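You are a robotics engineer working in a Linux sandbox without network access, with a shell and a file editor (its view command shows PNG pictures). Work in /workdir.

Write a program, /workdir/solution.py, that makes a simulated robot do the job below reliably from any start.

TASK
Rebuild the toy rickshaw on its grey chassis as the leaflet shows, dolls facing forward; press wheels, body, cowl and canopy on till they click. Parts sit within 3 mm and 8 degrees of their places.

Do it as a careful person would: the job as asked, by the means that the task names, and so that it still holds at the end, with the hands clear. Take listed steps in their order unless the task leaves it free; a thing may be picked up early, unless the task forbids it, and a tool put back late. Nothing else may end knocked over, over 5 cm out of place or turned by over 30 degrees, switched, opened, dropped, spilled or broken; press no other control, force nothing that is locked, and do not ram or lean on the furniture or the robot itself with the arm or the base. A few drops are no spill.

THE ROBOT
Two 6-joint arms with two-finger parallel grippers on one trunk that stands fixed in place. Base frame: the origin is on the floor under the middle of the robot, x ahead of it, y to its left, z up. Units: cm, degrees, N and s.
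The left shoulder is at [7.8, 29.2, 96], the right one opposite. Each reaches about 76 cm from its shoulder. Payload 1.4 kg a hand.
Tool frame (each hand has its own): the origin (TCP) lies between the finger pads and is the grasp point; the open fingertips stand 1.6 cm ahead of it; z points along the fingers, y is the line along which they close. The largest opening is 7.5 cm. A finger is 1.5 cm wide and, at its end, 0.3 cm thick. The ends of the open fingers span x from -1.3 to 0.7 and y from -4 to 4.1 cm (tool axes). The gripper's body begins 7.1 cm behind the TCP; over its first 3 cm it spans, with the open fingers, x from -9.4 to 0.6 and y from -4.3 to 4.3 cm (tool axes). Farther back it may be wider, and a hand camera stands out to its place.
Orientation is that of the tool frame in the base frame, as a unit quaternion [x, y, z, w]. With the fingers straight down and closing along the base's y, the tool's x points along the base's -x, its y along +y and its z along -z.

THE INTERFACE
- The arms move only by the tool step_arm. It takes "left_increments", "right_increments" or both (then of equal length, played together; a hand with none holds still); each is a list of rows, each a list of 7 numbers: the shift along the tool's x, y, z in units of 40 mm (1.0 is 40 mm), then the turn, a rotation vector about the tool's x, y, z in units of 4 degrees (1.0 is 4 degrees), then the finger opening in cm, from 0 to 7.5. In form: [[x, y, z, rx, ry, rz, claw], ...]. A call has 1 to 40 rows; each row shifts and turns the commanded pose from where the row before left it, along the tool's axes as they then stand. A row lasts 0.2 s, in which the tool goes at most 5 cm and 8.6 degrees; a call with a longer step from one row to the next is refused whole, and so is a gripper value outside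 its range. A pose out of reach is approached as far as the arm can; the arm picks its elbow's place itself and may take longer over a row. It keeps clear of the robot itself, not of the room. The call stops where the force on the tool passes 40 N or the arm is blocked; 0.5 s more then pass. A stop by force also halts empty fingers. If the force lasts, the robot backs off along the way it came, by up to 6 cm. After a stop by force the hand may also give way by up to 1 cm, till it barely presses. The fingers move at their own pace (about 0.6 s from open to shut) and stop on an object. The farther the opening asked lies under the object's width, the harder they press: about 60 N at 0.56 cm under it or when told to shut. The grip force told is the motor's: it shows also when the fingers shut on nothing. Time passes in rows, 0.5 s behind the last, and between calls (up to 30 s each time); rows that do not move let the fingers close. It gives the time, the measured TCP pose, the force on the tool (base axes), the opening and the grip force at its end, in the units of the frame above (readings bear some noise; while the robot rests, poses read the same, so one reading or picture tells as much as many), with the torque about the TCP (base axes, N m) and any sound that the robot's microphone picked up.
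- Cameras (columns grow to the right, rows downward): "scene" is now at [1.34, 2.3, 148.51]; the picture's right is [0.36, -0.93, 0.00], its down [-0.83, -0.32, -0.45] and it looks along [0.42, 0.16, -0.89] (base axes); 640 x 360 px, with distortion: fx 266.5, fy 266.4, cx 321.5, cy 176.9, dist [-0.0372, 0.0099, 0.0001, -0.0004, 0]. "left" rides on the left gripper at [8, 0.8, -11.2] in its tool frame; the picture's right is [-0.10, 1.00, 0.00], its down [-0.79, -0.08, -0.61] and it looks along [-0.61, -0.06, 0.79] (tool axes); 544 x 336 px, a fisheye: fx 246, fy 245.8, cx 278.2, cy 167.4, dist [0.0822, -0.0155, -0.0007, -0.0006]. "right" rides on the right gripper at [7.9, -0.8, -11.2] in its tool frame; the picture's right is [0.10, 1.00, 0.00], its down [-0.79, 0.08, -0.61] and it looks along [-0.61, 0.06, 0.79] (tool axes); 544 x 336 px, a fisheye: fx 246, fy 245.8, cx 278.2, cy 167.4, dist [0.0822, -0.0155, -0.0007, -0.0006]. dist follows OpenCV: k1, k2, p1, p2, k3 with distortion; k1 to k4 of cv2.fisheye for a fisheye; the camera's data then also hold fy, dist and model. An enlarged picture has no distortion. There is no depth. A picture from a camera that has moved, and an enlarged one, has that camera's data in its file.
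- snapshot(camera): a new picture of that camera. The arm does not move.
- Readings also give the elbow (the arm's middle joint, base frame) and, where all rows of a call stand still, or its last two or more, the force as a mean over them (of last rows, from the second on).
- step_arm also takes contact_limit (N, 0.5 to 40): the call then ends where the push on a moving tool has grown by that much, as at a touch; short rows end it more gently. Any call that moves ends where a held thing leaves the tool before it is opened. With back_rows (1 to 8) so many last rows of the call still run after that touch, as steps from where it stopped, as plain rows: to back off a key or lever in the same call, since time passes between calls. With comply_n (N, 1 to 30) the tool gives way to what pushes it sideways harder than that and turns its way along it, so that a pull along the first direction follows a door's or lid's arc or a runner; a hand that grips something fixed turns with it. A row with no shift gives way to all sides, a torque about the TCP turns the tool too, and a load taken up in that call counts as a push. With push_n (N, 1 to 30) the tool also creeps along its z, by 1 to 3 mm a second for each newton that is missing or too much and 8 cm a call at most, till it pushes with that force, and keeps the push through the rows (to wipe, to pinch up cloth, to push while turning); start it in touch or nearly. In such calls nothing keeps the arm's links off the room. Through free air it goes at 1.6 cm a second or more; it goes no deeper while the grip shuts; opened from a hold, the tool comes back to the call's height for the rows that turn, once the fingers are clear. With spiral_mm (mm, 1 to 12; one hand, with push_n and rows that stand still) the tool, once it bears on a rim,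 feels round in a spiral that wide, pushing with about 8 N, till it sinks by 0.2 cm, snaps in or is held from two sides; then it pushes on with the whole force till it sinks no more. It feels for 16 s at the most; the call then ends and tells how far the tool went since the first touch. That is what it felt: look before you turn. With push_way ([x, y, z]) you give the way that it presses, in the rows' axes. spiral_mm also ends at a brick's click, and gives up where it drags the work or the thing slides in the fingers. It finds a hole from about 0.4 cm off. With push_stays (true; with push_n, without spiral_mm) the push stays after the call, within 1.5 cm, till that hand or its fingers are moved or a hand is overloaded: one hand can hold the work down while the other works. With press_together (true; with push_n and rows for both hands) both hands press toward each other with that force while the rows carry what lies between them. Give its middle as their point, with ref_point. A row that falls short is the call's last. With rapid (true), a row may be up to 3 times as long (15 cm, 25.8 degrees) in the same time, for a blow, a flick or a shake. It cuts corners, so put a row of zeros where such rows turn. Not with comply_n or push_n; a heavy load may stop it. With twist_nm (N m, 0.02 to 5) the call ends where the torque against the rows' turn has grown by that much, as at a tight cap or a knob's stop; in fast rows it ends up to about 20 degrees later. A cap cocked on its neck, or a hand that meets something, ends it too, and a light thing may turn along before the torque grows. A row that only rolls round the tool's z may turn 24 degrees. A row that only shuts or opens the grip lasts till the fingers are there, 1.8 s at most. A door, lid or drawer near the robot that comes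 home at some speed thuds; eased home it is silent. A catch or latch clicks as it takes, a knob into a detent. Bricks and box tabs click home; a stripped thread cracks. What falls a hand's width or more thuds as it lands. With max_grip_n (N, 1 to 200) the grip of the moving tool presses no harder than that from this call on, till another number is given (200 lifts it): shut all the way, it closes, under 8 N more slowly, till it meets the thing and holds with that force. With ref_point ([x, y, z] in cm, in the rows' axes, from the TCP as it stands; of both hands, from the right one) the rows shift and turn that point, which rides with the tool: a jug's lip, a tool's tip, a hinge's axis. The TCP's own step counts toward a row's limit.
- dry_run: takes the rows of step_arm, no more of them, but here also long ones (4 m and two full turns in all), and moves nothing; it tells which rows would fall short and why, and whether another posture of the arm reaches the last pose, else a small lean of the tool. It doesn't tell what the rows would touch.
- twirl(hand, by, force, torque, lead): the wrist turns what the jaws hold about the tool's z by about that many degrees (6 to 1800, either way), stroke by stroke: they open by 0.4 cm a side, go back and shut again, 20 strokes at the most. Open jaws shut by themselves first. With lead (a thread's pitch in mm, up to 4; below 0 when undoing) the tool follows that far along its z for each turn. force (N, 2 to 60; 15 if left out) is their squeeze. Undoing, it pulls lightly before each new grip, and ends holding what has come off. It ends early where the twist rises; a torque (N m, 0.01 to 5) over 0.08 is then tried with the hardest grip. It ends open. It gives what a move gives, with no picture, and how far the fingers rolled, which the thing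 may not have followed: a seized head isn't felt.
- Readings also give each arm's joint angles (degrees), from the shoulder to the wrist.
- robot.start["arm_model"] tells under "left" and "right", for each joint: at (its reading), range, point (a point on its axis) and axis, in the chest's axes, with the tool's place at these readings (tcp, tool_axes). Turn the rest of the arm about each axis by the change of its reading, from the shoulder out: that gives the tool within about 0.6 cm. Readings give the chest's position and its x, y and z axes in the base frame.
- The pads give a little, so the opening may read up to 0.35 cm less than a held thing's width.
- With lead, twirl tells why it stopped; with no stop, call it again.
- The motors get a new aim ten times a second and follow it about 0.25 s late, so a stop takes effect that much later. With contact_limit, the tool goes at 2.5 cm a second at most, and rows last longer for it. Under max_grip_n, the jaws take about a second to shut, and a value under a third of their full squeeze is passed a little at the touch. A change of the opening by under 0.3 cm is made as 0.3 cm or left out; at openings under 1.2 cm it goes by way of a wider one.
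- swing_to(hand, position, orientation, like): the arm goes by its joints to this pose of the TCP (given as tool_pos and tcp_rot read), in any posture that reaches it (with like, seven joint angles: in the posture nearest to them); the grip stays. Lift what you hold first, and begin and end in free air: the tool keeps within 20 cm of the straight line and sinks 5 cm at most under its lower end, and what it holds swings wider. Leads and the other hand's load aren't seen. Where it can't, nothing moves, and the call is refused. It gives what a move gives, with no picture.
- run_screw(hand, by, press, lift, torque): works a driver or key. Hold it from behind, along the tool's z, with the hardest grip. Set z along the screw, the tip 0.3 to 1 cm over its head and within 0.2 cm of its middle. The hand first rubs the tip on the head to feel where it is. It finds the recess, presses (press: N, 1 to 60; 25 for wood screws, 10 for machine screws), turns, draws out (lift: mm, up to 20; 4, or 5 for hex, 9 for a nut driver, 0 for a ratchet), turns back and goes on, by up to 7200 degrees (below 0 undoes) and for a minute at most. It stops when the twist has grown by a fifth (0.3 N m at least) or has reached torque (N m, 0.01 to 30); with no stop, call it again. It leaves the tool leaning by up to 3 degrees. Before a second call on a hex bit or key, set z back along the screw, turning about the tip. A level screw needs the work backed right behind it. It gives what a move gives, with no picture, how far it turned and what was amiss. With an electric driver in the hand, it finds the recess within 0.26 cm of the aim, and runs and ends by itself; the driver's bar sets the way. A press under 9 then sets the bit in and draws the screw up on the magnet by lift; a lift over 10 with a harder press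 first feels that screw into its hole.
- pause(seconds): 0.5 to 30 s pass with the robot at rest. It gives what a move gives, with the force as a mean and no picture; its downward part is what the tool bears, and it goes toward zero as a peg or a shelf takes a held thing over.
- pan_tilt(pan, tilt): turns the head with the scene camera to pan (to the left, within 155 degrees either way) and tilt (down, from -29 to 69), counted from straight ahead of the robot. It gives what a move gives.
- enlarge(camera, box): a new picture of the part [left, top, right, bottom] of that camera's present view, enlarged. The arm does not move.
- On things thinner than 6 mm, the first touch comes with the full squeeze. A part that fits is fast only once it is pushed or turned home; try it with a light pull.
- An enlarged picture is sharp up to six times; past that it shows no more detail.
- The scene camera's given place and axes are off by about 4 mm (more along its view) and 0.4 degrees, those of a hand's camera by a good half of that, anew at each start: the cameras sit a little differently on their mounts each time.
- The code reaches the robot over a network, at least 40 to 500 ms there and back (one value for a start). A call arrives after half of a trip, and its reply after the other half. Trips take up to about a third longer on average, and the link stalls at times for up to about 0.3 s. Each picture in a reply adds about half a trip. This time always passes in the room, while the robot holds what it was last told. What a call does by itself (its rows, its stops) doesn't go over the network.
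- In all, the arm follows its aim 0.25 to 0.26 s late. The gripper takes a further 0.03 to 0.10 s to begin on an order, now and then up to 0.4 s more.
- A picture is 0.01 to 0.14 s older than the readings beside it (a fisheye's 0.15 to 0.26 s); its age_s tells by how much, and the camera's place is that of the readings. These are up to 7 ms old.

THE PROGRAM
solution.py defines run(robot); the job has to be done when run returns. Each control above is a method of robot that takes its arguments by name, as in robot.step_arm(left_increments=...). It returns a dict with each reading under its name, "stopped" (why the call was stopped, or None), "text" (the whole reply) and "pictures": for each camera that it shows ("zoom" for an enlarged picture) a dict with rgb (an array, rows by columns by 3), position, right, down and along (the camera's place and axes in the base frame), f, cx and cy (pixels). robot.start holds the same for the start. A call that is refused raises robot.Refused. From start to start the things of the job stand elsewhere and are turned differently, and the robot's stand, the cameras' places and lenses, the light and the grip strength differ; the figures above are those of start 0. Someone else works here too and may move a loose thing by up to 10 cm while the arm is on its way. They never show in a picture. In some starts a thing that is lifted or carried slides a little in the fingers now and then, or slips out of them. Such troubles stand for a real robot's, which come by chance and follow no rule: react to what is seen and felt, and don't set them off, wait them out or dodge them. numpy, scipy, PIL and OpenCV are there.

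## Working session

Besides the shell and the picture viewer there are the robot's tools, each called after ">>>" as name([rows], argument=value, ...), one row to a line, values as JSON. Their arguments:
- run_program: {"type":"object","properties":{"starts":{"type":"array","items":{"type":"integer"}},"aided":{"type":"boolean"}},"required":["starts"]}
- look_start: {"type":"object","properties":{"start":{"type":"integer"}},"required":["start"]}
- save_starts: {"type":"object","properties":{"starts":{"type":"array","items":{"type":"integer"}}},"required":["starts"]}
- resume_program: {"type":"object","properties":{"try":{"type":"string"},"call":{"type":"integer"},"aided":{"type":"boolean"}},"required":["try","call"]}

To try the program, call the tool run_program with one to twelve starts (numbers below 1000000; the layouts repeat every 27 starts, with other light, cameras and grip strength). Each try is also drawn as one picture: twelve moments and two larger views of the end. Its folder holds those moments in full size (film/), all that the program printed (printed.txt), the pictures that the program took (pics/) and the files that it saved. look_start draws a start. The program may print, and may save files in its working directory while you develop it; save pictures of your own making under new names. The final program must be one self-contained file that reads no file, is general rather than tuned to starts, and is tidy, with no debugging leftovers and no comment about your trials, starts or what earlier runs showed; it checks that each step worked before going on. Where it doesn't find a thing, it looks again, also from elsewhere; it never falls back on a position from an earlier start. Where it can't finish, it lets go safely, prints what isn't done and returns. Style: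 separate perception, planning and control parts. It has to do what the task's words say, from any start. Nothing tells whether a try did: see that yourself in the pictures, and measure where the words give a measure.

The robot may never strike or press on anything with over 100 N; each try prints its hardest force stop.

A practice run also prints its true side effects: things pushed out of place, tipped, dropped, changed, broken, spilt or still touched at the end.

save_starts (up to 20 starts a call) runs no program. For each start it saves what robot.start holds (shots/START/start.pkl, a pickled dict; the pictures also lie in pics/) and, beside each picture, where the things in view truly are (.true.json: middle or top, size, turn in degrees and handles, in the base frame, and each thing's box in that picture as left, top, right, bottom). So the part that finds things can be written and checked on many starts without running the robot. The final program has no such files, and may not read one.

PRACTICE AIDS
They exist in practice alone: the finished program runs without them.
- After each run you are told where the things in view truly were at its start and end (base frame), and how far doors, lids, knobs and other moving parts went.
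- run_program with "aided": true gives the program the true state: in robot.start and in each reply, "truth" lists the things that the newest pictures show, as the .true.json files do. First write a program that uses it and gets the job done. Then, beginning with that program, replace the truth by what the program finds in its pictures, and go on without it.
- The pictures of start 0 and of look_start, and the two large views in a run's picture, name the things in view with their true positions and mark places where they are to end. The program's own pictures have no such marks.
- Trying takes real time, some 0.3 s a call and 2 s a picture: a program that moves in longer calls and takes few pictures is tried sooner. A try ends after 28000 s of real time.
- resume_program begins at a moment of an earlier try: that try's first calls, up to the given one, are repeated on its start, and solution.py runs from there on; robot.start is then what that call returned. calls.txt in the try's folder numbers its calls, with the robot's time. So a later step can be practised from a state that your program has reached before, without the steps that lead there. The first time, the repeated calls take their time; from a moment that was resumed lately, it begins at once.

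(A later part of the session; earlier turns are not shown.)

```bash
cd /workdir; cat src/belief.py src/rig.py src/eyes.py
```

```text
import numpy as np
from geo import *
from vision import *


class Belief:
    """One Gaussian over the errors of the arms, the cameras and the things: an extended Kalman filter."""

    def __init__(self):
        self.nodes, self.covariance = [], np.zeros((0, 0))

    def enrol(self, node, covariance):
        start, size = len(self.covariance), len(covariance)
        self.covariance = np.pad(self.covariance, (0, size))
        self.covariance[start:, start:] = covariance
        self.nodes.append(node)
        return slice(start, start + size)

    def slope(self, a, b):
        """How the pose of `b` as seen from `a` (None: the room) changes with the errors, in the axes of `b`."""
        return b.slope() if a is None else b.slope() - adjoint(inv(b.pose) @ a.pose) @ a.slope()

    def doubt(self, a, b):
        slope = self.slope(a, b)
        return slope @ self.covariance @ slope.T

    def _correct(self, a, b, at, target, noise, information):
        """Moves frame `at` on `b` toward `target` in `a`, as far as the covariances and `noise` let it."""
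        total = np.zeros(len(self.covariance))
        for _ in range(3):
            slope = adjoint(inv(at)) @ self.slope(a, b)
            shared = self.covariance @ slope.T
            prior = slope @ shared + noise
            miss = pose_twist(inv(b.pose @ at) @ (target if a is None else a.pose @ target))
            step = shared @ np.linalg.solve(prior, miss + slope @ total) - total
            for node in self.nodes:
                node.nudge(step[node.span])
            total += step
        weight = np.linalg.inv(prior) if information is None else np.linalg.solve(np.eye(6) + information @ prior,
                                                                                  information)
        self.covariance -= shared @ weight @ shared.T
        self.covariance = (self.covariance + self.covariance.T) / 2

    def tell(self, a, b, expected, cm, degrees, at=np.eye(4)):
        """Takes in that frame `at` on `b` lies at `expected` in `a`, within these spreads."""
        self._correct(a, b, at, expected, spread(cm, degrees), None)

    def surprise(self, a, b, expected, cm, degrees, at=np.eye(4)):
        """By how many standard deviations such a tale differs from the belief."""
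        lever, miss = adjoint(inv(at)), pose_twist(inv(b.pose @ at) @ a.pose @ expected)
        return np.sqrt(miss @ np.linalg.solve(lever @ self.doubt(a, b) @ lever.T + spread(cm, degrees), miss))

    def absorb(self, camera, thing, fit):
        sight = inv(fit.pose)[:3, 3]
        depth = np.r_[unit(sight), 0, 0, 0] * 0.02 * max(norm(sight) - 24, 0)
        self._correct(camera, thing, np.eye(4), fit.pose, FIT_NOISE + np.outer(depth, depth), fit.information)


FIT_NOISE = spread(0.012, 0.2)


class Frame:
    """A pose that is fixed to a parent (None: the room) and known only within some spread."""

    def __init__(self, belief, parent, local, cm, degrees):
        self.belief, self.parent, self.local = belief, parent, local
        self.span = belief.enrol(self, spread(cm, degrees))

    @property
    def pose(self):
        return self.local if self.parent is None else self.parent.pose @ self.local

    def slope(self):
        slope = np.zeros((6, len(self.belief.covariance)))
        if self.parent is not None:
            slope = adjoint(inv(self.local)) @ self.parent.slope()
        slope[:, self.span] += np.eye(6)
        return slope

    def nudge(self, step):
        self.local = self.local @ twist_pose(step)

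    def _restate(self, slope):
        change = np.eye(len(self.belief.covariance))
        change[self.span] = slope
        self.belief.covariance = change @ self.belief.covariance @ change.T

    def attach(self, parent):
        """From now on it moves with `parent`."""
        self._restate(self.belief.slope(parent, self))
        self.parent, self.local = parent, self.pose if parent is None else inv(parent.pose) @ self.pose

    def reframe(self, t):
        """It has turned out to lie at `t` of where it was thought."""
        self._restate(adjoint(inv(t)) @ np.eye(len(self.belief.covariance))[self.span])
        self.local = self.local @ t

    def loosen(self, covariance):
        """It may have moved by so much."""
        self.belief.covariance[self.span, self.span] += covariance

    def place(self, parent, local, covariance):
        """Forgets what was known and starts from a new guess."""
        self.belief.covariance[self.span] = self.belief.covariance[:, self.span] = 0
        self.parent, self.local = parent, local
        self.loosen(covariance)


class Wrist:
    """The true pose of a tool. It differs from the read one by each joint's offset, its give under the arm's weight
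    and its play, by the first joint's backlash, and by a wobble. Play and wobble are forgotten as the arm moves on."""

    OFFSET, GIVE, PLAY = [1.5, 1.5, 1.5, 2, 2, 3], [0, 0.1, 0.1, 0.4, 0.4, 0.4], [0.05, 0.03, 0.03, 0.06, 0.1, 0.1]
    VARIANCE = np.r_[np.radians([*OFFSET, *GIVE, *PLAY]) ** 2, np.diag(spread(0.2, 0.5))]
    BACKLASH = 0.12

    def __init__(self, belief, chain, read, joints):
        self.belief, self.chain, self.read, self.joints = belief, chain, read, joints
        self.errors, self.lag = np.zeros(24), 0.0
        self.span = belief.enrol(self, np.diag(self.VARIANCE))
        self.nudge(0)

    def _true_joints(self, joints, errors, lag):
        give = errors[6:12] * self.chain.weight_torques(joints)
        return joints + np.degrees(errors[:6] + give + errors[12:18]) + lag * np.eye(6)[0]

    def _error(self, joints, errors, lag):
        return inv(self.chain.pose(joints)) @ self.chain.pose(self._true_joints(joints, errors, lag)) @ twist_pose(errors[18:])

    def nudge(self, step):
        self.errors = self.errors + step
        self.true_joints = self._true_joints(self.joints, self.errors, self.lag)
        self.pose = self.read @ self._error(self.joints, self.errors, self.lag)

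    def slope(self):
        tool, points, axes = self.chain.forward(self.true_joints)
        turns = np.hstack([np.cross(axes, tool[:3, 3] - points) @ tool[:3, :3], axes @ tool[:3, :3]]).T
        slope = np.zeros((6, len(self.belief.covariance)))
        slope[:, self.span] = np.hstack([turns, turns * self.chain.weight_torques(self.joints), turns, np.eye(6)])
        return slope

    def _kept(self, read, joints):
        """The shares of the errors that are left after a move to these readings."""
        way = np.linalg.norm(read[:3, 3] - self.read[:3, 3]) / 30 + angle_between(read, self.read) / 60
        play = np.exp(-np.abs(joints - self.joints) / 0.25 - min(0.3, 10 * way))
        return np.r_[np.ones(12), play, np.full(6, np.exp(-(way / 0.7) ** 2 - 0.03 * way - 0.0003))]

    def as_read(self, goal):
        """What the motors will read when the tool truly stands at `goal`."""
        now, then = self.chain.inverse(np.array([self.pose, goal]))
        lag = np.clip(self.lag - 4 * (then - now)[0], -self.BACKLASH, self.BACKLASH)
        left = self.errors * self._kept(goal @ inv(self.pose) @ self.read, self.joints + then - now)
        return goal @ inv(self._error(2 * then - self._true_joints(then, left, lag), left, lag))

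    def moved_to(self, read, joints, passed=()):
        """Takes in new readings, and the poses that the motors have passed on the way to them."""
        swings = self.chain.inverse(np.array([self.read, *passed, read]))[:, 0]
        behind = swings - swings[-1]
        last = np.r_[behind[0], behind[np.abs(behind) > 3 * self.BACKLASH]][-1]
        kept, covariance = self._kept(read, joints), self.belief.covariance
        self.read, self.joints, self.lag = read, joints, np.clip(self.lag + last, -self.BACKLASH, self.BACKLASH)
        covariance[self.span] *= kept[:, None]
        covariance[:, self.span] *= kept
        covariance[self.span, self.span] += np.diag((1 - kept ** 2) * self.VARIANCE)
        self.nudge(self.errors * (kept - 1))

    def loosen(self, covariance):
        """A load may have bent the arm by so much more than its motors tell."""
        wobble = slice(self.span.stop - 6, self.span.stop)
        self.belief.covariance[wobble, wobble] += covariance
import itertools
import numpy as np
from geo import *
from kin import *
from belief import *
from parts import *
from plan import moved, GROUND


class Trouble(Exception):
    """A step did not go as it should."""


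class Thing(Frame):
    """Something with a shape that lies on the table, sits on another thing or is in a hand."""

    def __init__(self, rig, name, shape):
        super().__init__(rig.belief, None, np.eye(4), 0, 0)
        self.rig, self.name, self.shape = rig, name, shape
        self.found, self.sure, self.failures = False, True, []
        rig.things.append(self)

    @property
    def middle(self):
        return apply(self.pose, self.shape.middle)

    @property
    def holder(self):
        """The hand that carries it, if any."""
        if isinstance(self.parent, Thing):
            return self.parent.holder
        return next((hand for hand in self.rig.hands if hand.tool is self.parent), None)

    @property
    def members(self):
        """The thing and all that sits on it."""
        return [self, *(m for thing in self.rig.things if thing.parent is self and thing.found for m in thing.members)]

    def upright_frame(self):
        """A frame at its middle with the room's axes, in its own frame."""
        return inv(self.pose) @ pose(self.middle)

    def play(self, cm, degrees):
        """The covariance of a slide by about so much, between the pads or on what it stands on."""
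        if isinstance(self.parent, Wrist):
            return spread((cm, cm / 5, cm), (degrees / 4, degrees, degrees / 4), inv(self.local))
        return spread((cm, cm, cm / 4), (degrees / 4, degrees / 4, degrees), self.upright_frame())

    def free_spin(self):
        """The turn of a round thing about its axis that lines its x-z plane up with how it lies or is held."""
        if not self.shape.round or not (self.holder or abs(self.pose[2, 2]) < 0.7):
            return np.eye(4)
        return turn("z", heading(self.local[1]) - 90 if self.holder else heading(self.pose[2]))

    def misses(self, hand, grasps):
        """What it costs that grasps like these have failed before."""
        return sum((4.0 * (who is hand) * ((angle_between(grasps, failed) < 20) & (norm((grasps - failed)[:, :3, 3]) < 1.2))
                    for who, failed in self.failures), np.zeros(len(grasps)))


class Hand:
    """One arm with its gripper and camera. Poses given to it are true poses, as far as the belief knows them."""

    def __init__(self, rig, side):
        self.rig, self.side, start = rig, side, rig.reply
        self.chain, self.lens = Chain(start, side), Picture(start["pictures"][side])
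        self.tool = Wrist(rig.belief, self.chain, *self.reading())
        self.mount = inv(self.tool.read) @ self.lens.pose
        self.camera = Frame(rig.belief, self.tool, self.mount, 0.25, 0.3)
        self.aim, self.claw, self.gripped = self.tool.read, min(7.5, self.width), 0.0
        self.tool.shape = gripper(round(self.width, 2))

    def reading(self):
        reply = self.rig.reply
        read = pose(reply[self.side + "_tool_pos"], Rotation.from_quat(reply[self.side + "_tcp_rot"]).as_matrix())
        return read, np.array(reply[self.side + "_joint angles"])[JOINTS]

    @property
    def width(self):
        return self.rig.reply[self.side + "_width"]

    @property
    def force(self):
        return np.array(self.rig.reply[self.side + "_contact_force"])

    @property
    def joints(self):
        """The true joint angles."""
        return self.tool.true_joints

    @property
    def load(self):
        return next((thing for thing in self.rig.things if thing.parent is self.tool), None)

    def load_spheres(self):
        if self.load is None:
            return None
        return np.vstack([moved(inv(self.tool.pose) @ member.pose, member.shape.skin) for member in self.load.members])

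    def solve(self, goal):
        """The true joint angles of a pose, and how far the motors are from their ends there."""
        joints = self.chain.inverse(goal)
        return joints, self.chain.leeway(joints - np.degrees(self.tool.errors[:6]))

    def steps(self, poses, cm=4.0, degrees=8.0):
        """Steps that lead through poses by no more than so much each."""
        way = [self.tool.read, *map(self.tool.as_read, poses)]
        marks = np.cumsum([0] + [max(norm((b - a)[:3, 3]) / cm, angle_between(a, b) / degrees, 1e-6)
                                 for a, b in zip(way, way[1:])])
        stops = np.interp(np.linspace(0, marks[-1], int(np.ceil(marks[-1])) + 1), marks, np.arange(len(way)))
        legs = np.minimum(stops.astype(int), len(way) - 2)
        way = [blend(way[leg], way[leg + 1], stop - leg) for leg, stop in zip(legs, stops)]
        return [pose_twist(inv(a) @ b) for a, b in zip(way, way[1:])]

    def steps_to_aim(self, aim, cm=1.0):
        """Steps that bring the commanded pose to `aim`, wherever the tool is."""
        count = int(max(norm((aim - self.aim)[:3, 3]) / cm, angle_between(aim, self.aim) / 6)) + 1
        way = [blend(self.aim, aim, s) for s in np.linspace(0, 1, count + 1)]
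        return [pose_twist(inv(a) @ b) for a, b in zip(way, way[1:])]

    def move(self, *poses, cm=4.0, degrees=8.0, still=0, **options):
        return self.rig.drive({self: self.steps(poses, cm, degrees)}, still, **options)

    def miss(self, goal):
        return apart(goal, self.tool.pose)

    def creep(self, goal, within, tries=4):
        """Moves up to a pose till the readings say that the tool is there; tells whether nothing was in the way."""
        free = self.force
        for _ in range(tries):
            if self.miss(goal) < within:
                break
            slack = inv(self.tool.read) @ self.aim
            stopped = self.move(goal, cm=1, degrees=4, still=2, contact_limit=8)
            if stopped or abs(self.force - free)[2] > 3.2 or norm(self.force - free) > 7:
                self.rig.drive({self: self.steps_to_aim(self.tool.read @ slack)})
                return False
        return self.miss(goal) < 0.3

    def grip(self, width):
        self.claw = min(width, 7.5)
        self.rig.drive({self: []}, 1)

    def rest(self):
        """Waits till the arm is still; stretched out, it swings on after a move."""
        for _ in range(5):
            before = self.tool.read
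            self.rig.call("pause", seconds=0.5)
            if apart(before, self.tool.read) < 0.05:
                break

    def picture(self, point=None, radius=None):
        """A picture taken at rest: the whole view, or what lies within `radius` of a point, enlarged."""
        if self.joints[2] < 48:
            self.rest()
        if point is None:
            return Picture(self.rig.call("snapshot", camera=self.side)["pictures"][self.side])
        local = apply(inv(self.camera.pose), point)
        half = np.clip(1.05 * self.lens.focal[0] * np.arctan(radius / norm(local)), 45, 167)
        middle = np.clip(self.lens.pixels(local), half, self.lens.size - half)
        box = [int(v) for v in (*(middle - half), *(middle + half))]
        return Picture(self.rig.call("enlarge", camera=self.side, box=box)["pictures"]["zoom"])


class Rig:
    """The robot, and what is believed about it and the things."""

    def __init__(self, robot):
        self.robot, self.reply, self.belief, self.things = robot, robot.start, Belief(), []
        self.hands = [Hand(self, side) for side in ("left", "right")]
        self.table = Frame(self.belief, None, shift(z=USUAL_TABLE_HEIGHT), (0, 0, 1.5), 0)
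        self.ground = np.minimum(GROUND[..., 0] - 32, 52 - np.abs(GROUND[..., 1]))
        self.site, self.disturbed, self.fences = None, False, [(UNSEEN, self.table.pose)]
        self.clicks = self.pops = 0  # how often parts were heard to go on and to come off
        self.cramps = 0  # how often the robot has lately found its arms too near each other

    def other(self, hand):
        return self.hands[hand is self.hands[0]]

    @property
    def level(self):
        return self.table.pose[2, 3]

    @property
    def berth(self):
        """How far the arms keep apart where they can."""
        return min(5.5 + self.cramps, 8.5)

    @property
    def scenery(self):
        free = [thing for thing in self.things if thing.found and not isinstance(thing.parent, Thing)]
        return [*(member for thing in free for member in thing.members), *(hand.tool for hand in self.hands)]

    def call(self, control, ways=(), **arguments):
        """Uses a control and takes in its readings; `ways` are the hands with the poses that they are to pass."""
        try:
            reply = getattr(self.robot, control)(**arguments)
        except self.robot.Refused as refusal:
            raise Trouble(f"{control} was refused: {refusal}")
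        cramped = "meet the other arm" in reply["text"] or any(not np.any(span) for key, span in reply.items() if "allow a turn" in key)
        self.reply = {**self.reply, **reply, "stopped": reply.get("stopped") or cramped or "out of reach" in reply["text"]}
        self.cramps += cramped
        heard = str(reply.get("heard"))
        self.clicks += "snap" in heard or "click" in heard
        self.pops += "pop" in heard
        for hand in self.hands if "left_tool_pos" in reply else ():
            hand.tool.moved_to(*hand.reading(), () if self.reply["stopped"] else dict(ways).get(hand, ()))
            hand.tool.shape = gripper(round(hand.width, 2))
        return self.reply

    def drive(self, moves, still=0, **options):
        """Plays the steps of one hand or of both together, then some still rows. Tells why it stopped, if it did."""
        count, stopped = max(map(len, moves.values())) + still, None
        moves = {hand: np.vstack([*steps, np.zeros((count - len(steps), 6))]) for hand, steps in moves.items()}
        for start in range(0, count, 40):
            rows, shifts = {}, {}
            for hand, steps in moves.items():
                steps = steps[start:start + 40]
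                rows[hand.side + "_increments"] = [[*row, float(hand.claw)] for row in (steps / ROW_UNITS).tolist()]
                shifts[hand] = np.array(list(itertools.accumulate(map(twist_pose, steps), np.matmul)))
            ways = [(hand, hand.tool.read @ shifts[hand]) for hand in moves]
            stopped = self.call("step_arm", ways, **rows, **options)["stopped"]
            for hand in moves:
                hand.aim = hand.tool.read if stopped else hand.aim @ shifts[hand][-1]
            self._mind_loads(moves, stopped)
            if stopped:
                break
        return stopped

    def _mind_loads(self, moving, stopped):
        """Notes what has slipped out of a hand."""
        for hand in self.hands:
            thing = hand.load
            left = hand in moving and len(moving) == 1 and "left the tool" in str(stopped)
            if thing and hand.claw == 0 and (left or hand.width < max(hand.gripped - 0.9, hand.gripped / 2)):
                thing.attach(self.table)
                thing.found = False
                raise Trouble(f"the {thing.name} slipped out of the {hand.side} hand")


USUAL_TABLE_HEIGHT = 74.0
ROW_UNITS = np.repeat([4, np.radians(4)], 3)
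import numpy as np
from geo import *
from rig import *
from plan import *


class Eyes:
    """Measures things in the hands' pictures and tells the belief."""

    def __init__(self, rig):
        self.rig = rig

    def others(self, hand, thing):
        view = inv(hand.camera.pose)
        return [(other.shape, view @ other.pose) for other in self.rig.scenery if other is not thing]

    def fit(self, picture, hand, thing, extra=0, start=None, move=np.eye(4)):
        lever = adjoint(inv(move))
        doubt = lever @ self.rig.belief.doubt(hand.camera, thing) @ lever.T + FIT_NOISE + extra
        problem = picture, thing.shape, inv(hand.camera.pose) @ thing.pose @ move, doubt, self.others(hand, thing)
        return best_fit(*problem) if start is None else Fit(*problem, start, 0.06)

    def take_in(self, picture, hand, thing):
        """Fits a thing where it is believed to be; one that is free to shift, also a little beside that.
        Tells whether it was seen there; None if it should be hidden."""
        fit = first = self.fit(picture, hand, thing)
        if fit.extent < 1.5:
            return None
        free = isinstance(thing, Thing) and not isinstance(thing.parent, Thing)
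        leeway, least = (0.25, 4), 0.55
        for wider in ((0.25, 4), (0.9, 12)) if free else ():
            if fit.agreement < 0.85:
                second = self.fit(picture, hand, thing, self.shifts(hand, thing, *wider)[2])
                if second.extent > 0.7 * first.extent and second.agreement > fit.agreement + 0.1 + 0.7 / second.extent:
                    fit, leeway, least = second, wider, 0.68
        if fit.agreement < least or fit.extent < 1.5:
            return False
        if free and (fit is not first or fit.surprise > 3.5):
            fit = self.allow_for(fit, hand, thing, leeway)
        self.rig.belief.absorb(hand.camera, thing, fit)
        return True

    @staticmethod
    def shifts(hand, thing, cm, degrees):
        """The covariances of a slide of the thing and of a sway of the hand, and what both do to the view."""
        slide, sway = thing.play(cm, degrees), spread(cm / 3, degrees / 6) * (thing.holder is not hand)
        lever = adjoint(inv(thing.pose) @ hand.tool.pose)
        return slide, sway, slide + lever @ sway @ lever.T

    def allow_for(self, fit, hand, thing, leeway):
        """Loosens the belief just enough to explain a fit, and fits anew from there."""
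        slide, sway, both = self.shifts(hand, thing, *leeway)
        doubt = self.rig.belief.doubt(hand.camera, thing) + FIT_NOISE
        share = next((s for s in 0.5 ** np.arange(7, 0, -1) if fit.twist @ np.linalg.solve(doubt + s * both, fit.twist) < 8), 1)
        thing.loosen(share * slide)
        hand.tool.loosen(share * sway)
        return self.fit(fit.picture, hand, thing, start=fit.pose)

    def verify(self, views, thing, play):
        """Tests in pictures of both hands whether a thing has kept its place, or lies clearly better within some play.
        Tells whether it was seen; None if too little of it shows."""
        near = [self.fit(picture, hand, thing) for hand, picture in views]
        weights = [fit.extent * (fit.extent > 1.5) for fit in near]
        if sum(weights) < 4:
            return None
        stays = np.average([fit.agreement for fit in near], weights=weights)
        if stays < 0.85:
            wide = [self.fit(picture, hand, thing, play) for hand, picture in views]
            if np.average([fit.agreement * (fit.extent > 0.7 * weight) for fit, weight in zip(wide, weights)], weights=weights) > max(stays + 0.12, 0.62):
                thing.loosen(play)
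            elif stays < 0.5:
                return False
        for index in np.argsort(weights)[::-1]:
            self.take_in(views[index][1], views[index][0], thing)
        return True

    def rate(self, picture, hand, shape, t):
        """How much of the outline of a shape at a pose a picture shows, and how much it should."""
        outline = Outline(picture, shape, inv(hand.camera.pose) @ t, self.others(hand, None))
        return outline.weight.sum() * np.array([outline.search(4).agreement(), 1]) if len(outline) > 5 else np.zeros(2)

    def find_moved(self, views, thing, moves, play):
        """Seeks a thing that has made one of some moves, within some play; tells whether it was found."""
        trials = [[self.fit(picture, hand, thing, play, move=move) for hand, picture in views] for move in moves]
        extents, agreements = np.transpose([[(fit.extent, fit.agreement) for fit in fits] for fits in trials])
        extents, agreed = extents.sum(0) + 0.1, (extents * agreements).sum(0)
        best = np.argmax((agreed - len(views)) / extents)
        if agreed[best] < 0.68 * extents[best] or extents[best] < 3 * len(views):
            return False
        thing.reframe(moves[best])
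        thing.loosen(play)
        for (hand, _), fit in zip(views, trials[best]):
            self.rig.belief.absorb(hand.camera, thing, fit)
        return True

    def find_swung(self, picture, thing):
        """Seeks a held thing that has swung about the line between the pads; tells whether it was found."""
        pivot = inv(thing.local) @ shift(z=1)
        return self.find_moved([(thing.holder, picture)], thing, pivot @ turn("y", np.arange(-90, 91, 10)) @ inv(pivot), thing.play(0.3, 6))

    def measure(self, hand, things, point=None, radius=None):
        """Takes an enlarged picture about the first thing, or a point, and tells which things were seen in it."""
        point = things[0].middle if point is None else point
        picture = hand.picture(point, radius or things[0].shape.reach + 1.5)
        return [self.take_in(picture, hand, thing) for thing in things]

    def know_fingers(self, hand):
        """Finds how the camera sits on the hand."""
        return self.measure(hand, [hand.tool], apply(hand.tool.pose, (0, 0, -0.5)), 6.5)[0]
```

```bash
cd /workdir; timeout 570 python /tmp/mem.py 046_start54 2>/dev/null | tail -30
```

```text
91 None 
106 0 run:78 attempt:92 look_around:115 know_fingers:109 measure:104 picture:162 call:197
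127 2 run:78 attempt:92 look_around:115 know_fingers:109 measure:104 picture:162 __init__:25 tones:12
149 4 run:78 attempt:92 look_around:116 survey:165 search:198 look:234 __init__:14 __init__:56 update:68 first_hits:67 cast:129
171 4 run:78 attempt:92 look_around:116 survey:165 search:198 look:235 go_through:28 trace:43 traces:210 ridges:205
187 4 run:78 attempt:92 look_around:116 survey:165 search:198 look:235 go_through:28 trace:43 traces:227 scores:220 <genexpr>:220 apply:57
208 4 run:78 attempt:92 look_around:116 survey:165 search:198 look:235 go_through:28 trace:43 traces:227 scores:221 pixels:33
224 4 run:78 attempt:92 look_around:116 survey:165 search:198 look:235 go_through:28 trace:43 traces:227 scores:222 support:217 shows:76 pixels:33
246 4 run:78 attempt:92 look_around:116 survey:165 search:198 look:235 go_through:28 trace:43 traces:227 scores:222 support:217 shows:78 norm:9
262 21 run:78 attempt:92 look_around:116 survey:165 search:198 look:235 go_through:28 trace:43 traces:227 scores:222 support:217 shows:76 pixels:33
279 21 run:78 attempt:92 look_around:116 survey:165 search:198 look:235 go_through:28 trace:43 traces:227 scores:222 support:217 shows:78 norm:9
297 35 run:78 attempt:92 look_around:116 survey:165 search:198 look:235 go_through:28 trace:43 traces:227 scores:222 support:217 shows:78 norm:9
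317 58 run:78 attempt:92 look_around:116 survey:165 search:198 look:235 go_through:28 trace:43 traces:227 scores:222 support:217 shows:77
334 72 run:78 attempt:92 look_around:116 survey:165 search:187 confirm:216 <genexpr>:216 look:235 go_through:28 trace:43 traces:227 scores:221 pixels:33
352 72 2 look_around:116 survey:165 search:187 confirm:216 <genexpr>:216 look:235 go_through:28 trace:43 traces:227 scores:222 support:217 shows:76 pixels:33
372 72 t:92 look_around:116 survey:165 search:187 confirm:216 <genexpr>:216 look:235 go_through:28 trace:43 traces:227 scores:222 support:217 shows:78 norm:9
392 79 2 look_around:116 survey:165 search:187 confirm:216 <genexpr>:216 look:235 go_through:28 trace:43 traces:227 scores:222 support:217 shows:76 pixels:33
415 79 t:92 look_around:116 survey:165 search:187 confirm:216 <genexpr>:216 look:235 go_through:28 trace:43 traces:227 scores:222 support:217 shows:78 norm:9
432 89 t:92 look_around:116 survey:165 search:187 confirm:216 <genexpr>:216 look:235 go_through:28 trace:43 traces:227 scores:222 support:217 shows:78 norm:9
448 93 t:92 look_around:116 survey:165 search:187 confirm:216 <genexpr>:216 look:235 go_through:28 trace:43 traces:227 scores:222 support:217 shows:78 norm:9
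464 106 run:78 attempt:92 look_around:116 survey:172 look:235 go_through:28 trace:43 traces:227 scores:222 <genexpr>:222 support:217 shows:77
end 337 420.55859375 467.95703125 110.79735507
```

```bash
cd /workdir; cat src/plan.py
```

```text
import functools
from collections import namedtuple
import numpy as np
from scipy.spatial import cKDTree
from scipy.spatial.distance import cdist
from geo import *
from parts import *


def _hand_spheres():
    """Spheres (x, y, z, radius) in the tool frame that stand for the shut hand, and how each moves as it opens."""
    sections, rows = np.array(FINGER_SECTIONS)[::-1], []
    for z in (1.48, 1.25, 0.95, 0.6, 0.2, -0.25, -0.8, -1.4, -2.1, -2.9, -3.8, -4.8, -5.9):
        xf, a, b, xb, c, d = (np.interp(z, sections[:, 0], column) for column in sections.T[1:])
        for s in np.linspace(0, 1, 4 if z > 0.9 else 6):
            inner, outer = a + s * (c - a), b + s * (d - b)
            radius = (outer - inner) / 2
            x = xf - 0.7 * radius + s * (xb - xf + 1.4 * radius)
            rows += [(x, side * (inner + radius), z, radius - 0.03 * min(z, 0), side / 2) for side in (-1, 1)]
    rows += [(x, y, -7.9, 1.9, 0) for x in np.linspace(-8.2, -0.5, 4) for y in np.linspace(-4.2, 4.2, 5)]
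    rows += [(x, 0, -12.2, 1.5, 0) for x in (0, 2, 4, 6)]
    rows = np.array([*rows, (8.75, 0, -12.2, 3.0, 0), (-4.4, 0, -12.5, 4.0, 0), (-4.4, 0, -17, 5.0, 0)])
    return rows[:, :4], np.outer(rows[:, 4], (0, 1, 0, 0))


HAND, OPENING = _hand_spheres()
SIGHT_LINE = np.linspace((1.2, 0, -0.4, 0.25), (6.4, 0, -8.7, 0.25), 10)  # from the fingertips to the hand's camera
FINGERTIP = np.array([0.25, 0, 1.52])


def moved(t, spheres):
    points = apply(t, spheres[..., :3])
    return np.concatenate([points, np.broadcast_to(spheres[..., 3:], (*points.shape[:-1], 1))], -1)


def hand_spheres(tools, width):
    return moved(tools, HAND + np.multiply.outer(width, OPENING))


def arm_spheres(hand, tools, joints, width, load=None):
    """Spheres in the room for an arm with its hand and the spheres that ride in it."""
    axes = hand.chain.forward(joints)[1]
    links = np.stack([axes[..., a, :] + s * (axes[..., a + 1, :] - axes[..., a, :])
                      for a in (1, 2) for s in (0.25, 0.5, 0.75, 1)], -2)
    links = np.concatenate([links, np.full_like(links[..., :1], 5.5)], -1)
    return np.concatenate([hand_spheres(tools, width), links, *([] if load is None else [moved(tools, load)])], -2)


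def lowest(spheres):
    return (spheres[..., 2] - spheres[..., 3]).min(-1)


def gap_between(spheres, others):
    """The gap between each of some sets of spheres and one other set."""
    flat = spheres.reshape(-1, 4)
    gaps = np.full(len(flat), 9.0)
    low, high = others[:, :3].min(0) - 13, others[:, :3].max(0) + 13
    near = np.all((flat[:, :3] > low) & (flat[:, :3] < high), 1)
    gaps[near] = (cdist(flat[near, :3], others[:, :3]) - others[:, 3]).min(1) - flat[near, 3]
    return gaps.reshape(spheres.shape[:-1]).min(-1)


def in_batches(function, tools, widths):
    widths = np.broadcast_to(widths, len(tools))
    return np.concatenate([[], *(function(tools[i:i + 100], widths[i:i + 100]) for i in range(0, len(tools), 100))])


def penalty(room, ample, least):
    """The cost of having so much room: none if it is ample, endless under the least."""
    return np.where(room < least, np.inf, 4 * np.clip((ample - room) / (ample - least), 0, 1) ** 2)


def reach_cost(hand, tools, *others):
    """How awkward it is for a hand to reach tool poses, and with each the poses that go with it."""
    return penalty(np.min([hand.solve(t)[1] for t in (tools, *others)], 0), 20, 3)


class Room:
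    """What a hand has to keep clear of, as things stand now; with `alone`, the other arm is thought away."""

    def __init__(self, hand, ignore=(), alone=False):
        rig, mate = hand.rig, hand.rig.other(hand)
        self.hand, self.level = hand, rig.level
        self.placed = [(thing.shape, thing.pose) for thing in rig.things if thing.found and thing not in ignore
                       and thing.holder is not hand and not (alone and thing.holder)]
        self.placed += [(BASE_PLATE, np.eye(4)), (MAST, np.eye(4)), *rig.fences]
        self.mate = None if alone else arm_spheres(mate, mate.tool.pose, mate.joints, mate.width)
        self.load = hand.load_spheres()

    def gaps(self, tools, width, load=None, table=True):
        """The least clearance of the arm at each pose, up to 2 cm."""
        return self.clearances(tools, width, load, table).min(0)

    def clearances(self, tools, width, load=None, table=True):
        """How far the arm is at each pose from the things, and from the other arm."""
        spheres = arm_spheres(self.hand, tools, self.hand.solve(tools)[0], width, load)
        flat = spheres[..., :3].reshape(-1, 3)
        low, high = flat.min(0), flat.max(0)
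        gaps = [shape.gap(t, spheres) for shape, t in self.placed
                if norm(apply(t, shape.middle) - np.clip(apply(t, shape.middle), low, high)) < shape.reach + 7]
        gaps.append(np.minimum(lowest(spheres) - self.level + (0 if table else 0.7), 2))
        return np.array([np.min(gaps, 0), gaps[-1] + 9 if self.mate is None else gap_between(spheres, self.mate)])

    def crowding(self, costs, tools, widths):
        """Adds to the finite costs of grasping at tool poses what the nearness of things costs."""
        costs, open_ = costs.copy(), np.flatnonzero(np.isfinite(costs))
        gaps = functools.partial(self.gaps, table=False)
        tight = in_batches(gaps, tools[open_], widths[open_] + TIGHT)
        spare, roomy = tight.copy(), (tight > 0.02) & (tight < 1)
        spare[roomy] = np.minimum(tight[roomy], in_batches(gaps, tools[open_[roomy]], widths[open_[roomy]] + SPARE))
        costs[open_] += np.minimum(penalty(spare, 0.7, 0.02), 3 + penalty(tight, 0.7, -0.03)) + 3 * self.is_blind(tools[open_])
        return costs

    def is_blind(self, tools):
        """At which poses something stands between the camera and the fingertips."""
        return np.any([shape.gap(t, moved(tools, SIGHT_LINE), 0.1) < 0 for shape, t in self.placed], 0)

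    def opening(self, tool, width):
        """How wide the fingers may open about something of this width."""
        return min(7.5, width + np.clip(SPARE + 2 * self.gaps(tool, width + SPARE, table=False) - 0.4, TIGHT, SPARE))

    def route(self, goal, width, berth=None, margin=1.5):
        """Poses that lead to `goal` by a margin clear of everything, and by a berth of the other arm; or None."""
        hand, berth = self.hand, berth or self.hand.rig.berth
        start, (end, leeway) = hand.joints, hand.solve(goal)
        if leeway < 0:
            return None
        ends = hand.chain.pose(np.array([start, end]))
        tight, low = self.clearances(ends, width, self.load), self.heights(ends, width)
        for vias in self._detours(start, end):
            corners = [start, *vias, end]
            poses = hand.chain.pose(np.vstack([np.linspace(a, b, 2 + int(np.abs(b - a) @ [1, 1, 0.8, 0.5, 0.4, 0.3] / 3))[1:]
                                               for a, b in zip(corners, corners[1:])]))
            away = cdist(poses[:, :3, 3], ends[:, :3, 3]) + angle_between(poses[:, None], ends) / 20
            needs = np.minimum([[margin], [berth]], np.min(tight[:, None] - 0.1 + 0.2 * away, 2))
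            cruising = np.minimum(5, np.min(low - 2 + 0.5 * cdist(poses[:, :2, 3], ends[:, :2, 3]), 1))
            if np.all(self.heights(poses, width) > cruising) and all(
                    np.all(self.clearances(poses[::stride], width, self.load) >= needs[:, ::stride]) for stride in (6, 1)):
                return [*poses[:-1], goal]
        return None

    def way_out(self, width):
        """Poses that lead by small steps to where there is more room; none if there is enough here."""
        steps, way = np.stack(np.meshgrid(*[(0, -0.7, 0.7)] * 3), -1).reshape(-1, 3), [self.hand.tool.pose]
        for _ in range(10):
            tools = pose(steps) @ way[-1]
            room = [1, 0.5] @ np.minimum(self.clearances(tools, width, self.load), [[1.6], [4]])
            best = np.argmax(room - 0.02 * norm(steps) - 9 * (self.hand.solve(tools)[1] < 1))
            if best == 0:
                break
            way.append(tools[best])
        return way[1:]

    def heights(self, tools, width):
        """How far the hand and its load are over the table."""
        spheres = [hand_spheres(tools, width), *([] if self.load is None else [moved(tools, self.load)])]
        return lowest(np.concatenate(spheres, -2)) - self.level

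    def raised(self, joints, height):
        """Joint angles with the tool higher up, and nearer to the shoulder where it has to be."""
        t = self.hand.chain.pose(joints)
        inward = unit((self.hand.chain.base - t[:3, 3]) * [1, 1, 0])
        found, leeway = self.hand.solve(pose(np.outer([0, 2, 5, 9, 14], inward) + height * UP) @ t)
        return found[np.argmax(leeway > 1)] if leeway.max() > 1 else joints

    def drawn_back(self, joints, distance):
        found, leeway = self.hand.solve(self.hand.chain.pose(joints) @ shift(z=-distance))
        return found if leeway > 1 else joints

    def _detours(self, start, end):
        yield []
        for way in (3, 7, 14):
            for aside in (self.raised, self.drawn_back):
                first, last = aside(start, way), aside(end, way)
                yield from ([first], [last], [first, last])
        random = np.random.default_rng(0)
        for _ in range(80):
            first, last = (random.choice([self.raised, self.drawn_back])(q, random.uniform(2, 14)) for q in (start, end))
            middle = first + (last - first) * random.uniform(0, 1, 6) + random.normal(0, 1, 6) * [15, 0, 0, 0, 10, 20]
            middle = self.raised(middle + [0, -random.uniform(0, 30), 0, 0, 0, 0], random.uniform(0, 8))
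            if self.hand.chain.leeway(middle) > 2:
                yield [first, middle, last]


Grasps = namedtuple("Grasps", "pose width cost")  # tool poses in a thing's frame, with what belongs to each
SPARE, TIGHT = 1.0, 0.45  # by how much the fingers open wider than what they take, with room and without
PAD_GIVE = 0.09  # by how much the opening reads less than what is gripped
PAD_POINTS = [(0.25, 1.34, 5.0), (0.27, 1.22, 2.0), (-0.1, 1.22, 2.5), (0, 1.05, 1.0), (-0.12, 0.62, 0.3), (-0.25, 0.17, 0.0)]


@functools.lru_cache(maxsize=32)
def grasps_of(shape):
    """Every way to close the fingers on a shape's pinches without touching it elsewhere."""
    poses, widths, costs = [], [], []
    for middle, axis, width, cost in shape.pinches:
        for sign in (1, -1):
            closing = sign * direction(axis)
            first = pose(middle, frame_along(-UP if abs(closing[2]) < 0.5 else (1, 0, 0), closing))
            for x, z, shallowness in PAD_POINTS:
                poses += list(first @ turn("y", np.arange(0, 360, 9)) @ shift(-x, 0, -z))
                widths += [width] * 40
                costs += [cost + shallowness] * 40
    poses, widths, costs = np.array(poses), np.array(widths), np.array(costs)
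    free = in_batches(lambda tools, width: shape.gap(np.eye(4), hand_spheres(tools, width + 0.4)), poses, widths) > 0.05
    return Grasps(poses[free], widths[free], costs[free])


def present_grasp(thing):
    """The grasp in which a thing is held. It can be kept, but not be taken anew."""
    return Grasps(inv(thing.local)[None], np.array([thing.holder.width + PAD_GIVE]), np.array([np.inf]))


def lean(tools):
    """By how many degrees tools point away from straight down."""
    return angle_to(tools[..., :3, 2], -UP)


def visit_costs(hand, shape, grasps, places):
    """For each place and grasp, how awkward it is to have the hand there. At all places the shape lies alike."""
    support = apply(places[0], shape.corners)[:, 2].min()
    least = np.where(np.isfinite(grasps.cost), 0.04, -0.15)
    clear = np.flatnonzero(lowest(hand_spheres(places[0] @ grasps.pose, grasps.width + SPARE)) > support + least)
    costs = np.full((len(places), len(grasps.pose)), np.inf)
    for row, place in zip(costs, places):
        tools = place @ grasps.pose[clear]
        row[clear] = reach_cost(hand, tools, tools @ shift(z=-3), shift(z=2.5) @ tools) + (lean(tools) / 40) ** 2
    return costs


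Step = namedtuple("Step", "kind hand grasp width place")


class Ways:
    """Finds the cheapest chain of takes, puts and handovers that ends in a grasp fit for a purpose.
    `purpose(hand, grasps)` gives each grasp's cost for it. A state is a hand together with a grasp."""

    PUT, PASS = 6.0, 16.0

    def __init__(self, rig, thing, purpose, hands):
        self.rig, self.thing, self.hands = rig, thing, hands
        self.spin, self.holder = thing.free_spin(), thing.holder
        self.grasps = grasps_of(thing.shape)._replace(pose=self.spin @ grasps_of(thing.shape).pose)
        if self.holder:
            self.grasps = Grasps(*map(np.concatenate, zip(self.grasps, present_grasp(thing))))
        self.count = len(self.grasps.pose)
        self.grip_costs = np.concatenate([self.grasps.cost + thing.misses(hand, self.grasps.pose) for hand in hands])
        self.end_costs = np.concatenate([purpose(hand, self.grasps) for hand in hands])
        self.rooms = [Room(hand, thing.members, alone=True) for hand in hands]
        self.places, self.place_costs, self.visits = np.zeros((0, 4, 4)), np.zeros(0), np.zeros((0, len(self.grip_costs)))
        self.handy, self.passes, self.checked = [], None, set()
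        if self.holder:
            self.start = np.full(len(self.grip_costs), np.inf)
            self.start[(hands.index(self.holder) + 1) * self.count - 1] = 0
        else:
            self.start = self._crowded(thing.pose, self._visits(thing.pose[None])[0]) + self.grip_costs

    def next_step(self):
        """What to do now; None if there is no way."""
        for widen, good_enough in ((None, self.PUT + 3), (self._add_places, self.PASS + 12), (self._add_passes, np.inf)):
            if widen:
                widen()
            cost, states, vias = self._cheapest()
            while cost < good_enough and not self._confirm(states, vias):
                cost, states, vias = self._cheapest()
            if cost < good_enough:
                self.cost, self.plan = cost, (states, vias)
                if not self.holder or not vias:
                    return self._step("keep" if self.holder else "take", states[0])
                if vias[0] >= 0:
                    return self._step("put", states[0], self.places[vias[0]])
                return self._step("pass", states[1], self._meeting(*states[:2]))
        return None

    def _step(self, kind, state, place=None):
        hand, grasp = divmod(state, self.count)
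        return Step(kind, self.hands[hand], self.grasps.pose[grasp], self.grasps.width[grasp], place)

    def _visits(self, places):
        return np.hstack([visit_costs(hand, self.thing.shape, self.grasps, places) for hand in self.hands])

    def _crowded(self, place, costs):
        return np.concatenate([room.crowding(part, place @ self.grasps.pose, self.grasps.width)
                               for room, part in zip(self.rooms, costs.reshape(len(self.hands), -1))])

    def _add_places(self):
        for rest, steadiness in self.thing.shape.rests:
            places, costs = free_places(self.rig, self.thing, rest @ inv(self.spin)) if steadiness >= 8 else ([], [])
            if len(places):
                self.places, self.visits = np.r_[self.places, places], np.r_[self.visits, self._visits(places)]
                self.place_costs = np.r_[self.place_costs, costs + self.PUT + penalty(steadiness, 18, 8) / 2]

    def _add_passes(self):
        if len(self.hands) == 2:
            firm = np.flatnonzero(self.grasps.cost < 3.5)
            self.handy = np.union1d(np.random.default_rng(0).permutation(firm)[:500], [self.count - 1])
            along = self.grasps.pose[self.handy, :3, 2]
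            self.passes = np.where(along @ along.T < 0.3, self.PASS, np.inf)

    def _cheapest(self):
        """The cost, the states, and between them the places (-1 for a handover) of the best way, as far as known."""
        costs, trail, best, everyone = self.start, [], (np.inf, [], []), np.arange(len(self.start))
        for _ in range(4):
            states, vias = [int(np.argmin(costs + self.end_costs))], []
            if (costs + self.end_costs)[states[0]] < best[0]:
                cost = (costs + self.end_costs)[states[0]]
                for before, via in trail[::-1]:
                    states, vias = [int(before[states[0]]), *states], [int(via[states[0]]), *vias]
                best = cost, states, vias
            if not len(self.places) or costs.min() + self.PUT >= best[0]:
                break
            putting = self.visits + costs
            taking = self.visits + (putting.min(1) + self.place_costs)[:, None]
            via = taking.argmin(0)
            before, reached = putting.argmin(1)[via], taking[via, everyone]
            for giver in range(2 if len(self.handy) else 0):
                givers, takers = self.handy + giver * self.count, self.handy + (1 - giver) * self.count
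                passing = self.passes + costs[givers, None]
                better = passing.min(0) < reached[takers]
                takers = takers[better]
                reached[takers], before[takers], via[takers] = passing.min(0)[better], givers[passing.argmin(0)[better]], -1
            costs = reached + self.grip_costs
            trail.append((before, via))
        return best

    def _confirm(self, states, vias):
        """Looks closer at the first leg that was only thought to be free; tells whether all of them were known."""
        for giver, taker, via in zip(states, states[1:], vias):
            if via >= 0:
                if via not in self.checked:
                    self.checked.add(via)
                    self.visits[via] = self._crowded(self.places[via], self.visits[via])
                    return False
                continue
            pair = np.searchsorted(self.handy, [giver % self.count, taker % self.count])
            for grasp in pair:
                if (grasp,) not in self.checked:
                    self.checked.add((grasp,))
                    open_ = np.flatnonzero(np.isfinite(self.passes[grasp]))
                    poses, widths, _ = (column[self.handy] for column in self.grasps)
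                    gaps = gripper(round(widths[grasp] + 0.4, 1)).gap(poses[grasp], hand_spheres(poses[open_], widths[open_] + 0.5))
                    self.passes[grasp, open_] = self.passes[open_, grasp] = self.PASS + 2 * penalty(gaps, 0.9, 0.15)
                    return False
            if self._meeting(giver, taker) is None:
                self.passes[tuple(pair)] = np.inf
                return False
        return True

    def _meeting(self, *states):
        middle = pose(self.thing.shape.middle)
        sides = [(step.hand, inv(middle) @ step.grasp, step.width + SPARE) for step in (self._step(None, s) for s in states)]
        found = meeting(self.rig, *sides, 180, self.thing.shape.reach)
        return None if found is None else found[1] @ inv(middle)


def meeting(rig, first, second, slant, reach):
    """A place over the table where two hands can work on one thing, and its cost. Each side is a hand, its tool's
    pose in the frame that is sought, and its opening. That frame's z slants by so many degrees at most."""
    random, count = np.random.default_rng(0), 12000
    turns = turn("z", random.uniform(0, 360, count))
    turns = turns @ turn("x", np.degrees(np.arccos(random.uniform(np.cos(np.radians(slant)), 1, count))))
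    turns = turns @ turn("z", random.uniform(0, 360, count))
    offsets = random.uniform((-4, -10, 3), (12, 10, 24), (count, 3))
    frames = pose(rig.site[:3, 3] + offsets) @ turns
    costs = offsets[:, 2] / 4 + norm(offsets[:, :2]) / 8 + 2 * (angle_to(frames[:, :3, 2], UP) / slant) ** 2
    for hand, tool, _ in (first, second):
        frames, costs = frames[np.isfinite(costs)], costs[np.isfinite(costs)]
        costs = costs + 2 * penalty(np.min([hand.solve(frames @ tool @ shift(z=z))[1] for z in (0, -4)], 0), 25, 7)
    order = np.argsort(costs)[:min(120, np.isfinite(costs).sum())]
    ball = np.array([[0, 0, 0, reach]])
    for batch in (order[start:start + 15] for start in range(0, len(order), 15)):
        gaps = [Room(hand, alone=True).gaps(frames[batch] @ tool, width, moved(inv(tool), ball)) for hand, tool, width in (first, second)]
        for index in batch[np.min(gaps, 0) > 1.8]:
            arms = [arm_spheres(hand, frames[index] @ tool, hand.solve(frames[index] @ tool)[0], width)
                    for hand, tool, width in (first, second)]
            if min(gap_between(a[a[:, 3] > 1.4], b) for a, b in (arms, arms[::-1])) > 0.8:
                return costs[index], frames[index]
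    return None


SIGHTS = np.array([turn("z", azimuth) @ turn("y", 90 + dip) for dip in (12, 24, 36, 50, 65, 85)
                   for azimuth in range(0, 360, 15 if dip < 60 else 40)])


def viewpoints(hand, point, wish, distances, room, berth):
    """Free poses of the tool from which its camera sees a point past the fingers, the best first.
    `wish(directions)` tells what each direction of sight costs; the later distances cost more."""
    sights, axes = SIGHTS[:, :3, 2], (SIGHTS @ (turn("z", np.arange(0, 360, 24)) @ turn("y", 21))[:, None])[..., :3, :3]
    tools = pose(point - np.multiply.outer(distances, sights)[:, None] - axes @ hand.camera.local[:3, 3], axes)
    joints, leeway = hand.solve(tools)
    costs = wish(sights) + penalty(leeway, 15, 3) + np.abs(joints - hand.joints) @ [1, 1, 0.7, 0.5, 0.5, 0.3] / 80
    costs += penalty(tools[..., 0, 3] - hand.chain.base[0], 20, 10)
    costs, tools = (costs + 1.2 * np.arange(len(distances))[:, None, None]).ravel(), tools.reshape(-1, 4, 4)
    order = np.argsort(costs)[:min(4000, np.isfinite(costs).sum())]
    for batch in (order[start:start + 40] for start in range(0, len(order), 40)):
        yield from tools[batch[np.all(room.clearances(tools[batch], hand.width, room.load).T > (1.7, berth), 1)]]


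def poke(hand, thing, point, way):
    """The best pose, after its cost, for the shut fingers to stand just before a point of a thing and push it by a way."""
    along, room, random = unit(way), Room(hand, [thing], alone=True), np.random.default_rng(0)
    axes = turn("z", random.uniform(0, 360, 9000)) @ turn("y", random.uniform(100, 175, 9000)) @ turn("z", random.uniform(0, 360, 9000))
    axes = axes[np.abs(axes[:, :3, 2] @ along - 0.2) < 0.6]
    tools = pose(point + 0.3 * unit(np.cross(along, np.cross(axes[:, :3, 2], along))) - 0.5 * along) @ axes @ shift(*-FINGERTIP)
    costs = reach_cost(hand, tools, tools @ shift(z=-4)) + 2 * (axes[:, :3, 2] @ along) ** 2
    tools, costs = tools[np.isfinite(costs)], costs[np.isfinite(costs)]
    for _ in range(4):
        gaps = in_batches(lambda some, width: thing.shape.gap(thing.pose, hand_spheres(some, width)), tools, 0.0)
        tools = pose(np.outer(np.minimum(gaps - 0.2, 0), along)) @ tools
    costs[gaps < 0.15] = np.inf
    for stage in (tools, pose(way + 0.2 * along) @ tools, tools @ shift(z=-2), tools @ shift(z=-4)):
        open_ = np.flatnonzero(np.isfinite(costs))
        costs[open_] += penalty(in_batches(room.gaps, stage[open_], 0.0), 0.8, 0.12) + 0.75 * room.is_blind(tools[open_])
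    return min(zip(costs, tools), key=lambda option: option[0], default=(np.inf, None))


def hidden(points, sights, placed):
    """For each direction of sight, the share of some points that shapes at their poses would hide."""
    lines = points[:, None] - np.multiply.outer(np.arange(1.0, 14, 0.7), sights).transpose(1, 0, 2)[:, None]
    lines = np.concatenate([lines, np.full_like(lines[..., :1], 0.2)], -1)
    return np.mean(np.min([np.ones(lines.shape[:2]), *(shape.gap(t, lines, 0.1) for shape, t in placed)], 0) < 0, 1)


def likeliest_aim(misses):
    """By how much a seat most likely lies beside where it is seen, given the places at which a part has missed it."""
    spots = np.stack(np.meshgrid(*[np.linspace(-0.4, 0.4, 33)] * 2), -1).reshape(-1, 2)
    hits = np.exp(-(cdist(spots, np.vstack([spots, *misses])) / 0.13) ** 2)
    odds = np.exp(-0.5 * (norm(spots) / 0.15) ** 2) * np.prod(1 - 0.85 * hits[:, len(spots):], 1)
    return spots[np.argmax(odds @ hits[:, :len(spots)])]


GROUND = np.stack(np.meshgrid(np.arange(14.0, 100), np.arange(-65.0, 95), indexing="ij"), -1)


def on_ground(chart, points):
    """Looks points up in a chart that has a value for each point of the ground."""
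    cells = np.clip(np.rint(points[..., :2] - GROUND[0, 0]).astype(int), 0, np.array(chart.shape) - 1)
    return chart[cells[..., 0], cells[..., 1]]


def free_room(rig, ignore):
    """Charts of how far the table's edge or the nearest thing is, and of where a tray is."""
    points, room, on_tray = np.dstack([GROUND, np.full(rig.ground.shape, rig.level)]), rig.ground, np.zeros(rig.ground.shape, bool)
    for thing in rig.things:
        if thing.found and not thing.holder and thing not in ignore:
            if thing.shape.reach < 15:
                gaps = cKDTree(apply(thing.pose, thing.shape.skin[:, :3])[:, :2]).query(GROUND)[0] - 0.5
            else:
                beyond = (np.abs(apply(inv(thing.pose), points) - thing.shape.middle) - (thing.shape.high - thing.shape.middle))[..., :2]
                gaps = norm(np.maximum(beyond, 0))
                if thing.shape is TRAY:
                    on_tray |= gaps == 0
                    gaps = np.maximum(gaps, -beyond.max(-1) - 0.8)
            room = np.minimum(room, gaps)
    return room, on_tray


def distances_out(rig, points):
    """How far points lie from each arm's base, along the table."""
    return np.array([norm((points - hand.chain.base)[..., :2]) for hand in rig.hands])


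def free_frames(rig, thing, size, trays):
    """Level frames on the table or a tray, by spot and heading, and the room about a footprint of this half size."""
    room, on_tray = free_room(rig, thing.members)
    spots = GROUND[(room > size.min() + 1) & (trays | ~on_tray)]
    spots = np.column_stack([spots, rig.level + TRAY_FLOOR * on_ground(on_tray, spots)])
    spots = spots[distances_out(rig, spots).min(0) < 56]
    frames = pose(spots)[:, None] @ turn("z", np.arange(0, 360, 20))
    footprint = np.stack(np.meshgrid(*(np.linspace(-s, s, int(s / 1.3) + 2) for s in size), 0), -1).reshape(-1, 3)
    return frames, on_ground(room, apply(frames, footprint)).min(-1)


def free_places(rig, thing, rest):
    """Where a thing can be laid in a rest, and the costs: for each heading, a place for both hands and one for each."""
    frames, room = free_frames(rig, thing, np.abs(apply(rest, thing.shape.corners)[:, :2]).max(0), True)
    stretch = np.maximum(np.abs(distances_out(rig, frames[..., :3, 3]) - 40) - 4, 0) / 3
    costs = penalty(room, 5, 1.2) + norm((frames - rig.site)[..., :3, 3]) / 30
    best = np.zeros(costs.shape, bool)
    for each in (*stretch, stretch.max(0)) if len(frames) else ():
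        best[(costs + each).argmin(0), np.arange(costs.shape[1])] = True
    best &= np.isfinite(costs)
    return frames[best] @ rest, costs[best]


def dropping_spot(hand, thing):
    """The handiest pose of the tool that has the fingertips on the table, with room for a thing all round; or None."""
    frames, room = free_frames(hand.rig, thing, np.full(2, thing.shape.reach), False)
    tools = (frames @ turn("y", 180) @ shift(*-FINGERTIP)).reshape(-1, 4, 4)
    costs = penalty(room.ravel(), 8, -2) + reach_cost(hand, tools, shift(z=2 * thing.shape.reach) @ tools) + apart(tools, hand.tool.pose) / 20
    return tools[costs.argmin()] if np.isfinite(costs).any() else None


def sites(rig, chassis):
    """Level poses on the bare table for the middle of the vehicle, some for each heading, and their costs.
    It is best for each arm to have one of its sides."""
    frames, room = free_frames(rig, chassis, np.array([8.2, 3.7]), False)
    distances = distances_out(rig, frames[..., :3, 3])
    costs = 2 * penalty(room, 7, 1.5) + (np.maximum(distances - 46, 0) + np.maximum(34 - distances, 0)).sum(0) / 2
    best = np.isfinite(costs) & (np.argsort(np.argsort(costs, 0), 0) < 8)
    return frames[best], costs[best] + 12 * frames[best][:, 1, 0] ** 2


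def lying_odds(rig, lost, ground, placed):
    """How likely it is for each point of the ground that one of some lost things lies there."""
    odds = (0.05 if 0 < len(lost) < 3 else 0.6) * (rig.ground > -2) * (distances_out(rig, ground).min(0) < 58)
    for thing in lost:
        if thing.parent is not None:
            odds += 2 * np.exp(-0.5 * (norm(ground - thing.middle * [1, 1, 0] - rig.level * UP) / 9) ** 2)
    balls = np.dstack([ground, np.zeros(odds.shape)])[:, :, None]
    for shape, t in placed:
        odds += (shape is TRAY) * np.all(np.abs(apply(inv(t), ground)[..., :2]) < TRAY.high[:2] + 5, -1)
    for shape, t in placed:
        odds *= shape.gap(t, balls) > 0
    return odds


def bounds(rig, points, brinks):
    """From points that are known to be over the table, and its front edge if that was seen: a chart of how far inside
    its edge each point of the ground is at least, and fences before what may stand beside and behind."""
    frame = max(brinks, key=lambda brink: -apply(inv(brink), points.mean(0))[0], default=np.eye(4))
    low, high = (function(apply(inv(frame), points)[:, :2], 0) for function in (np.min, np.max))
    low[0] = min(low[0], 2.5) if brinks else low[0]
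    ground = (GROUND - frame[:2, 3]) @ frame[:2, :2]
    left, right, back = max(points[:, 1].max() + 9, 58), min(points[:, 1].min() - 9, -58), points[:, 0].max() + 12
    fences = [shift(y=left) @ turn("z", 90), shift(y=right) @ turn("z", -90), shift(back, 0, -68)]
    return np.minimum(ground - low, high - ground).min(-1) + 1.5, [(WALL, rig.table.pose @ fence) for fence in fences]
```

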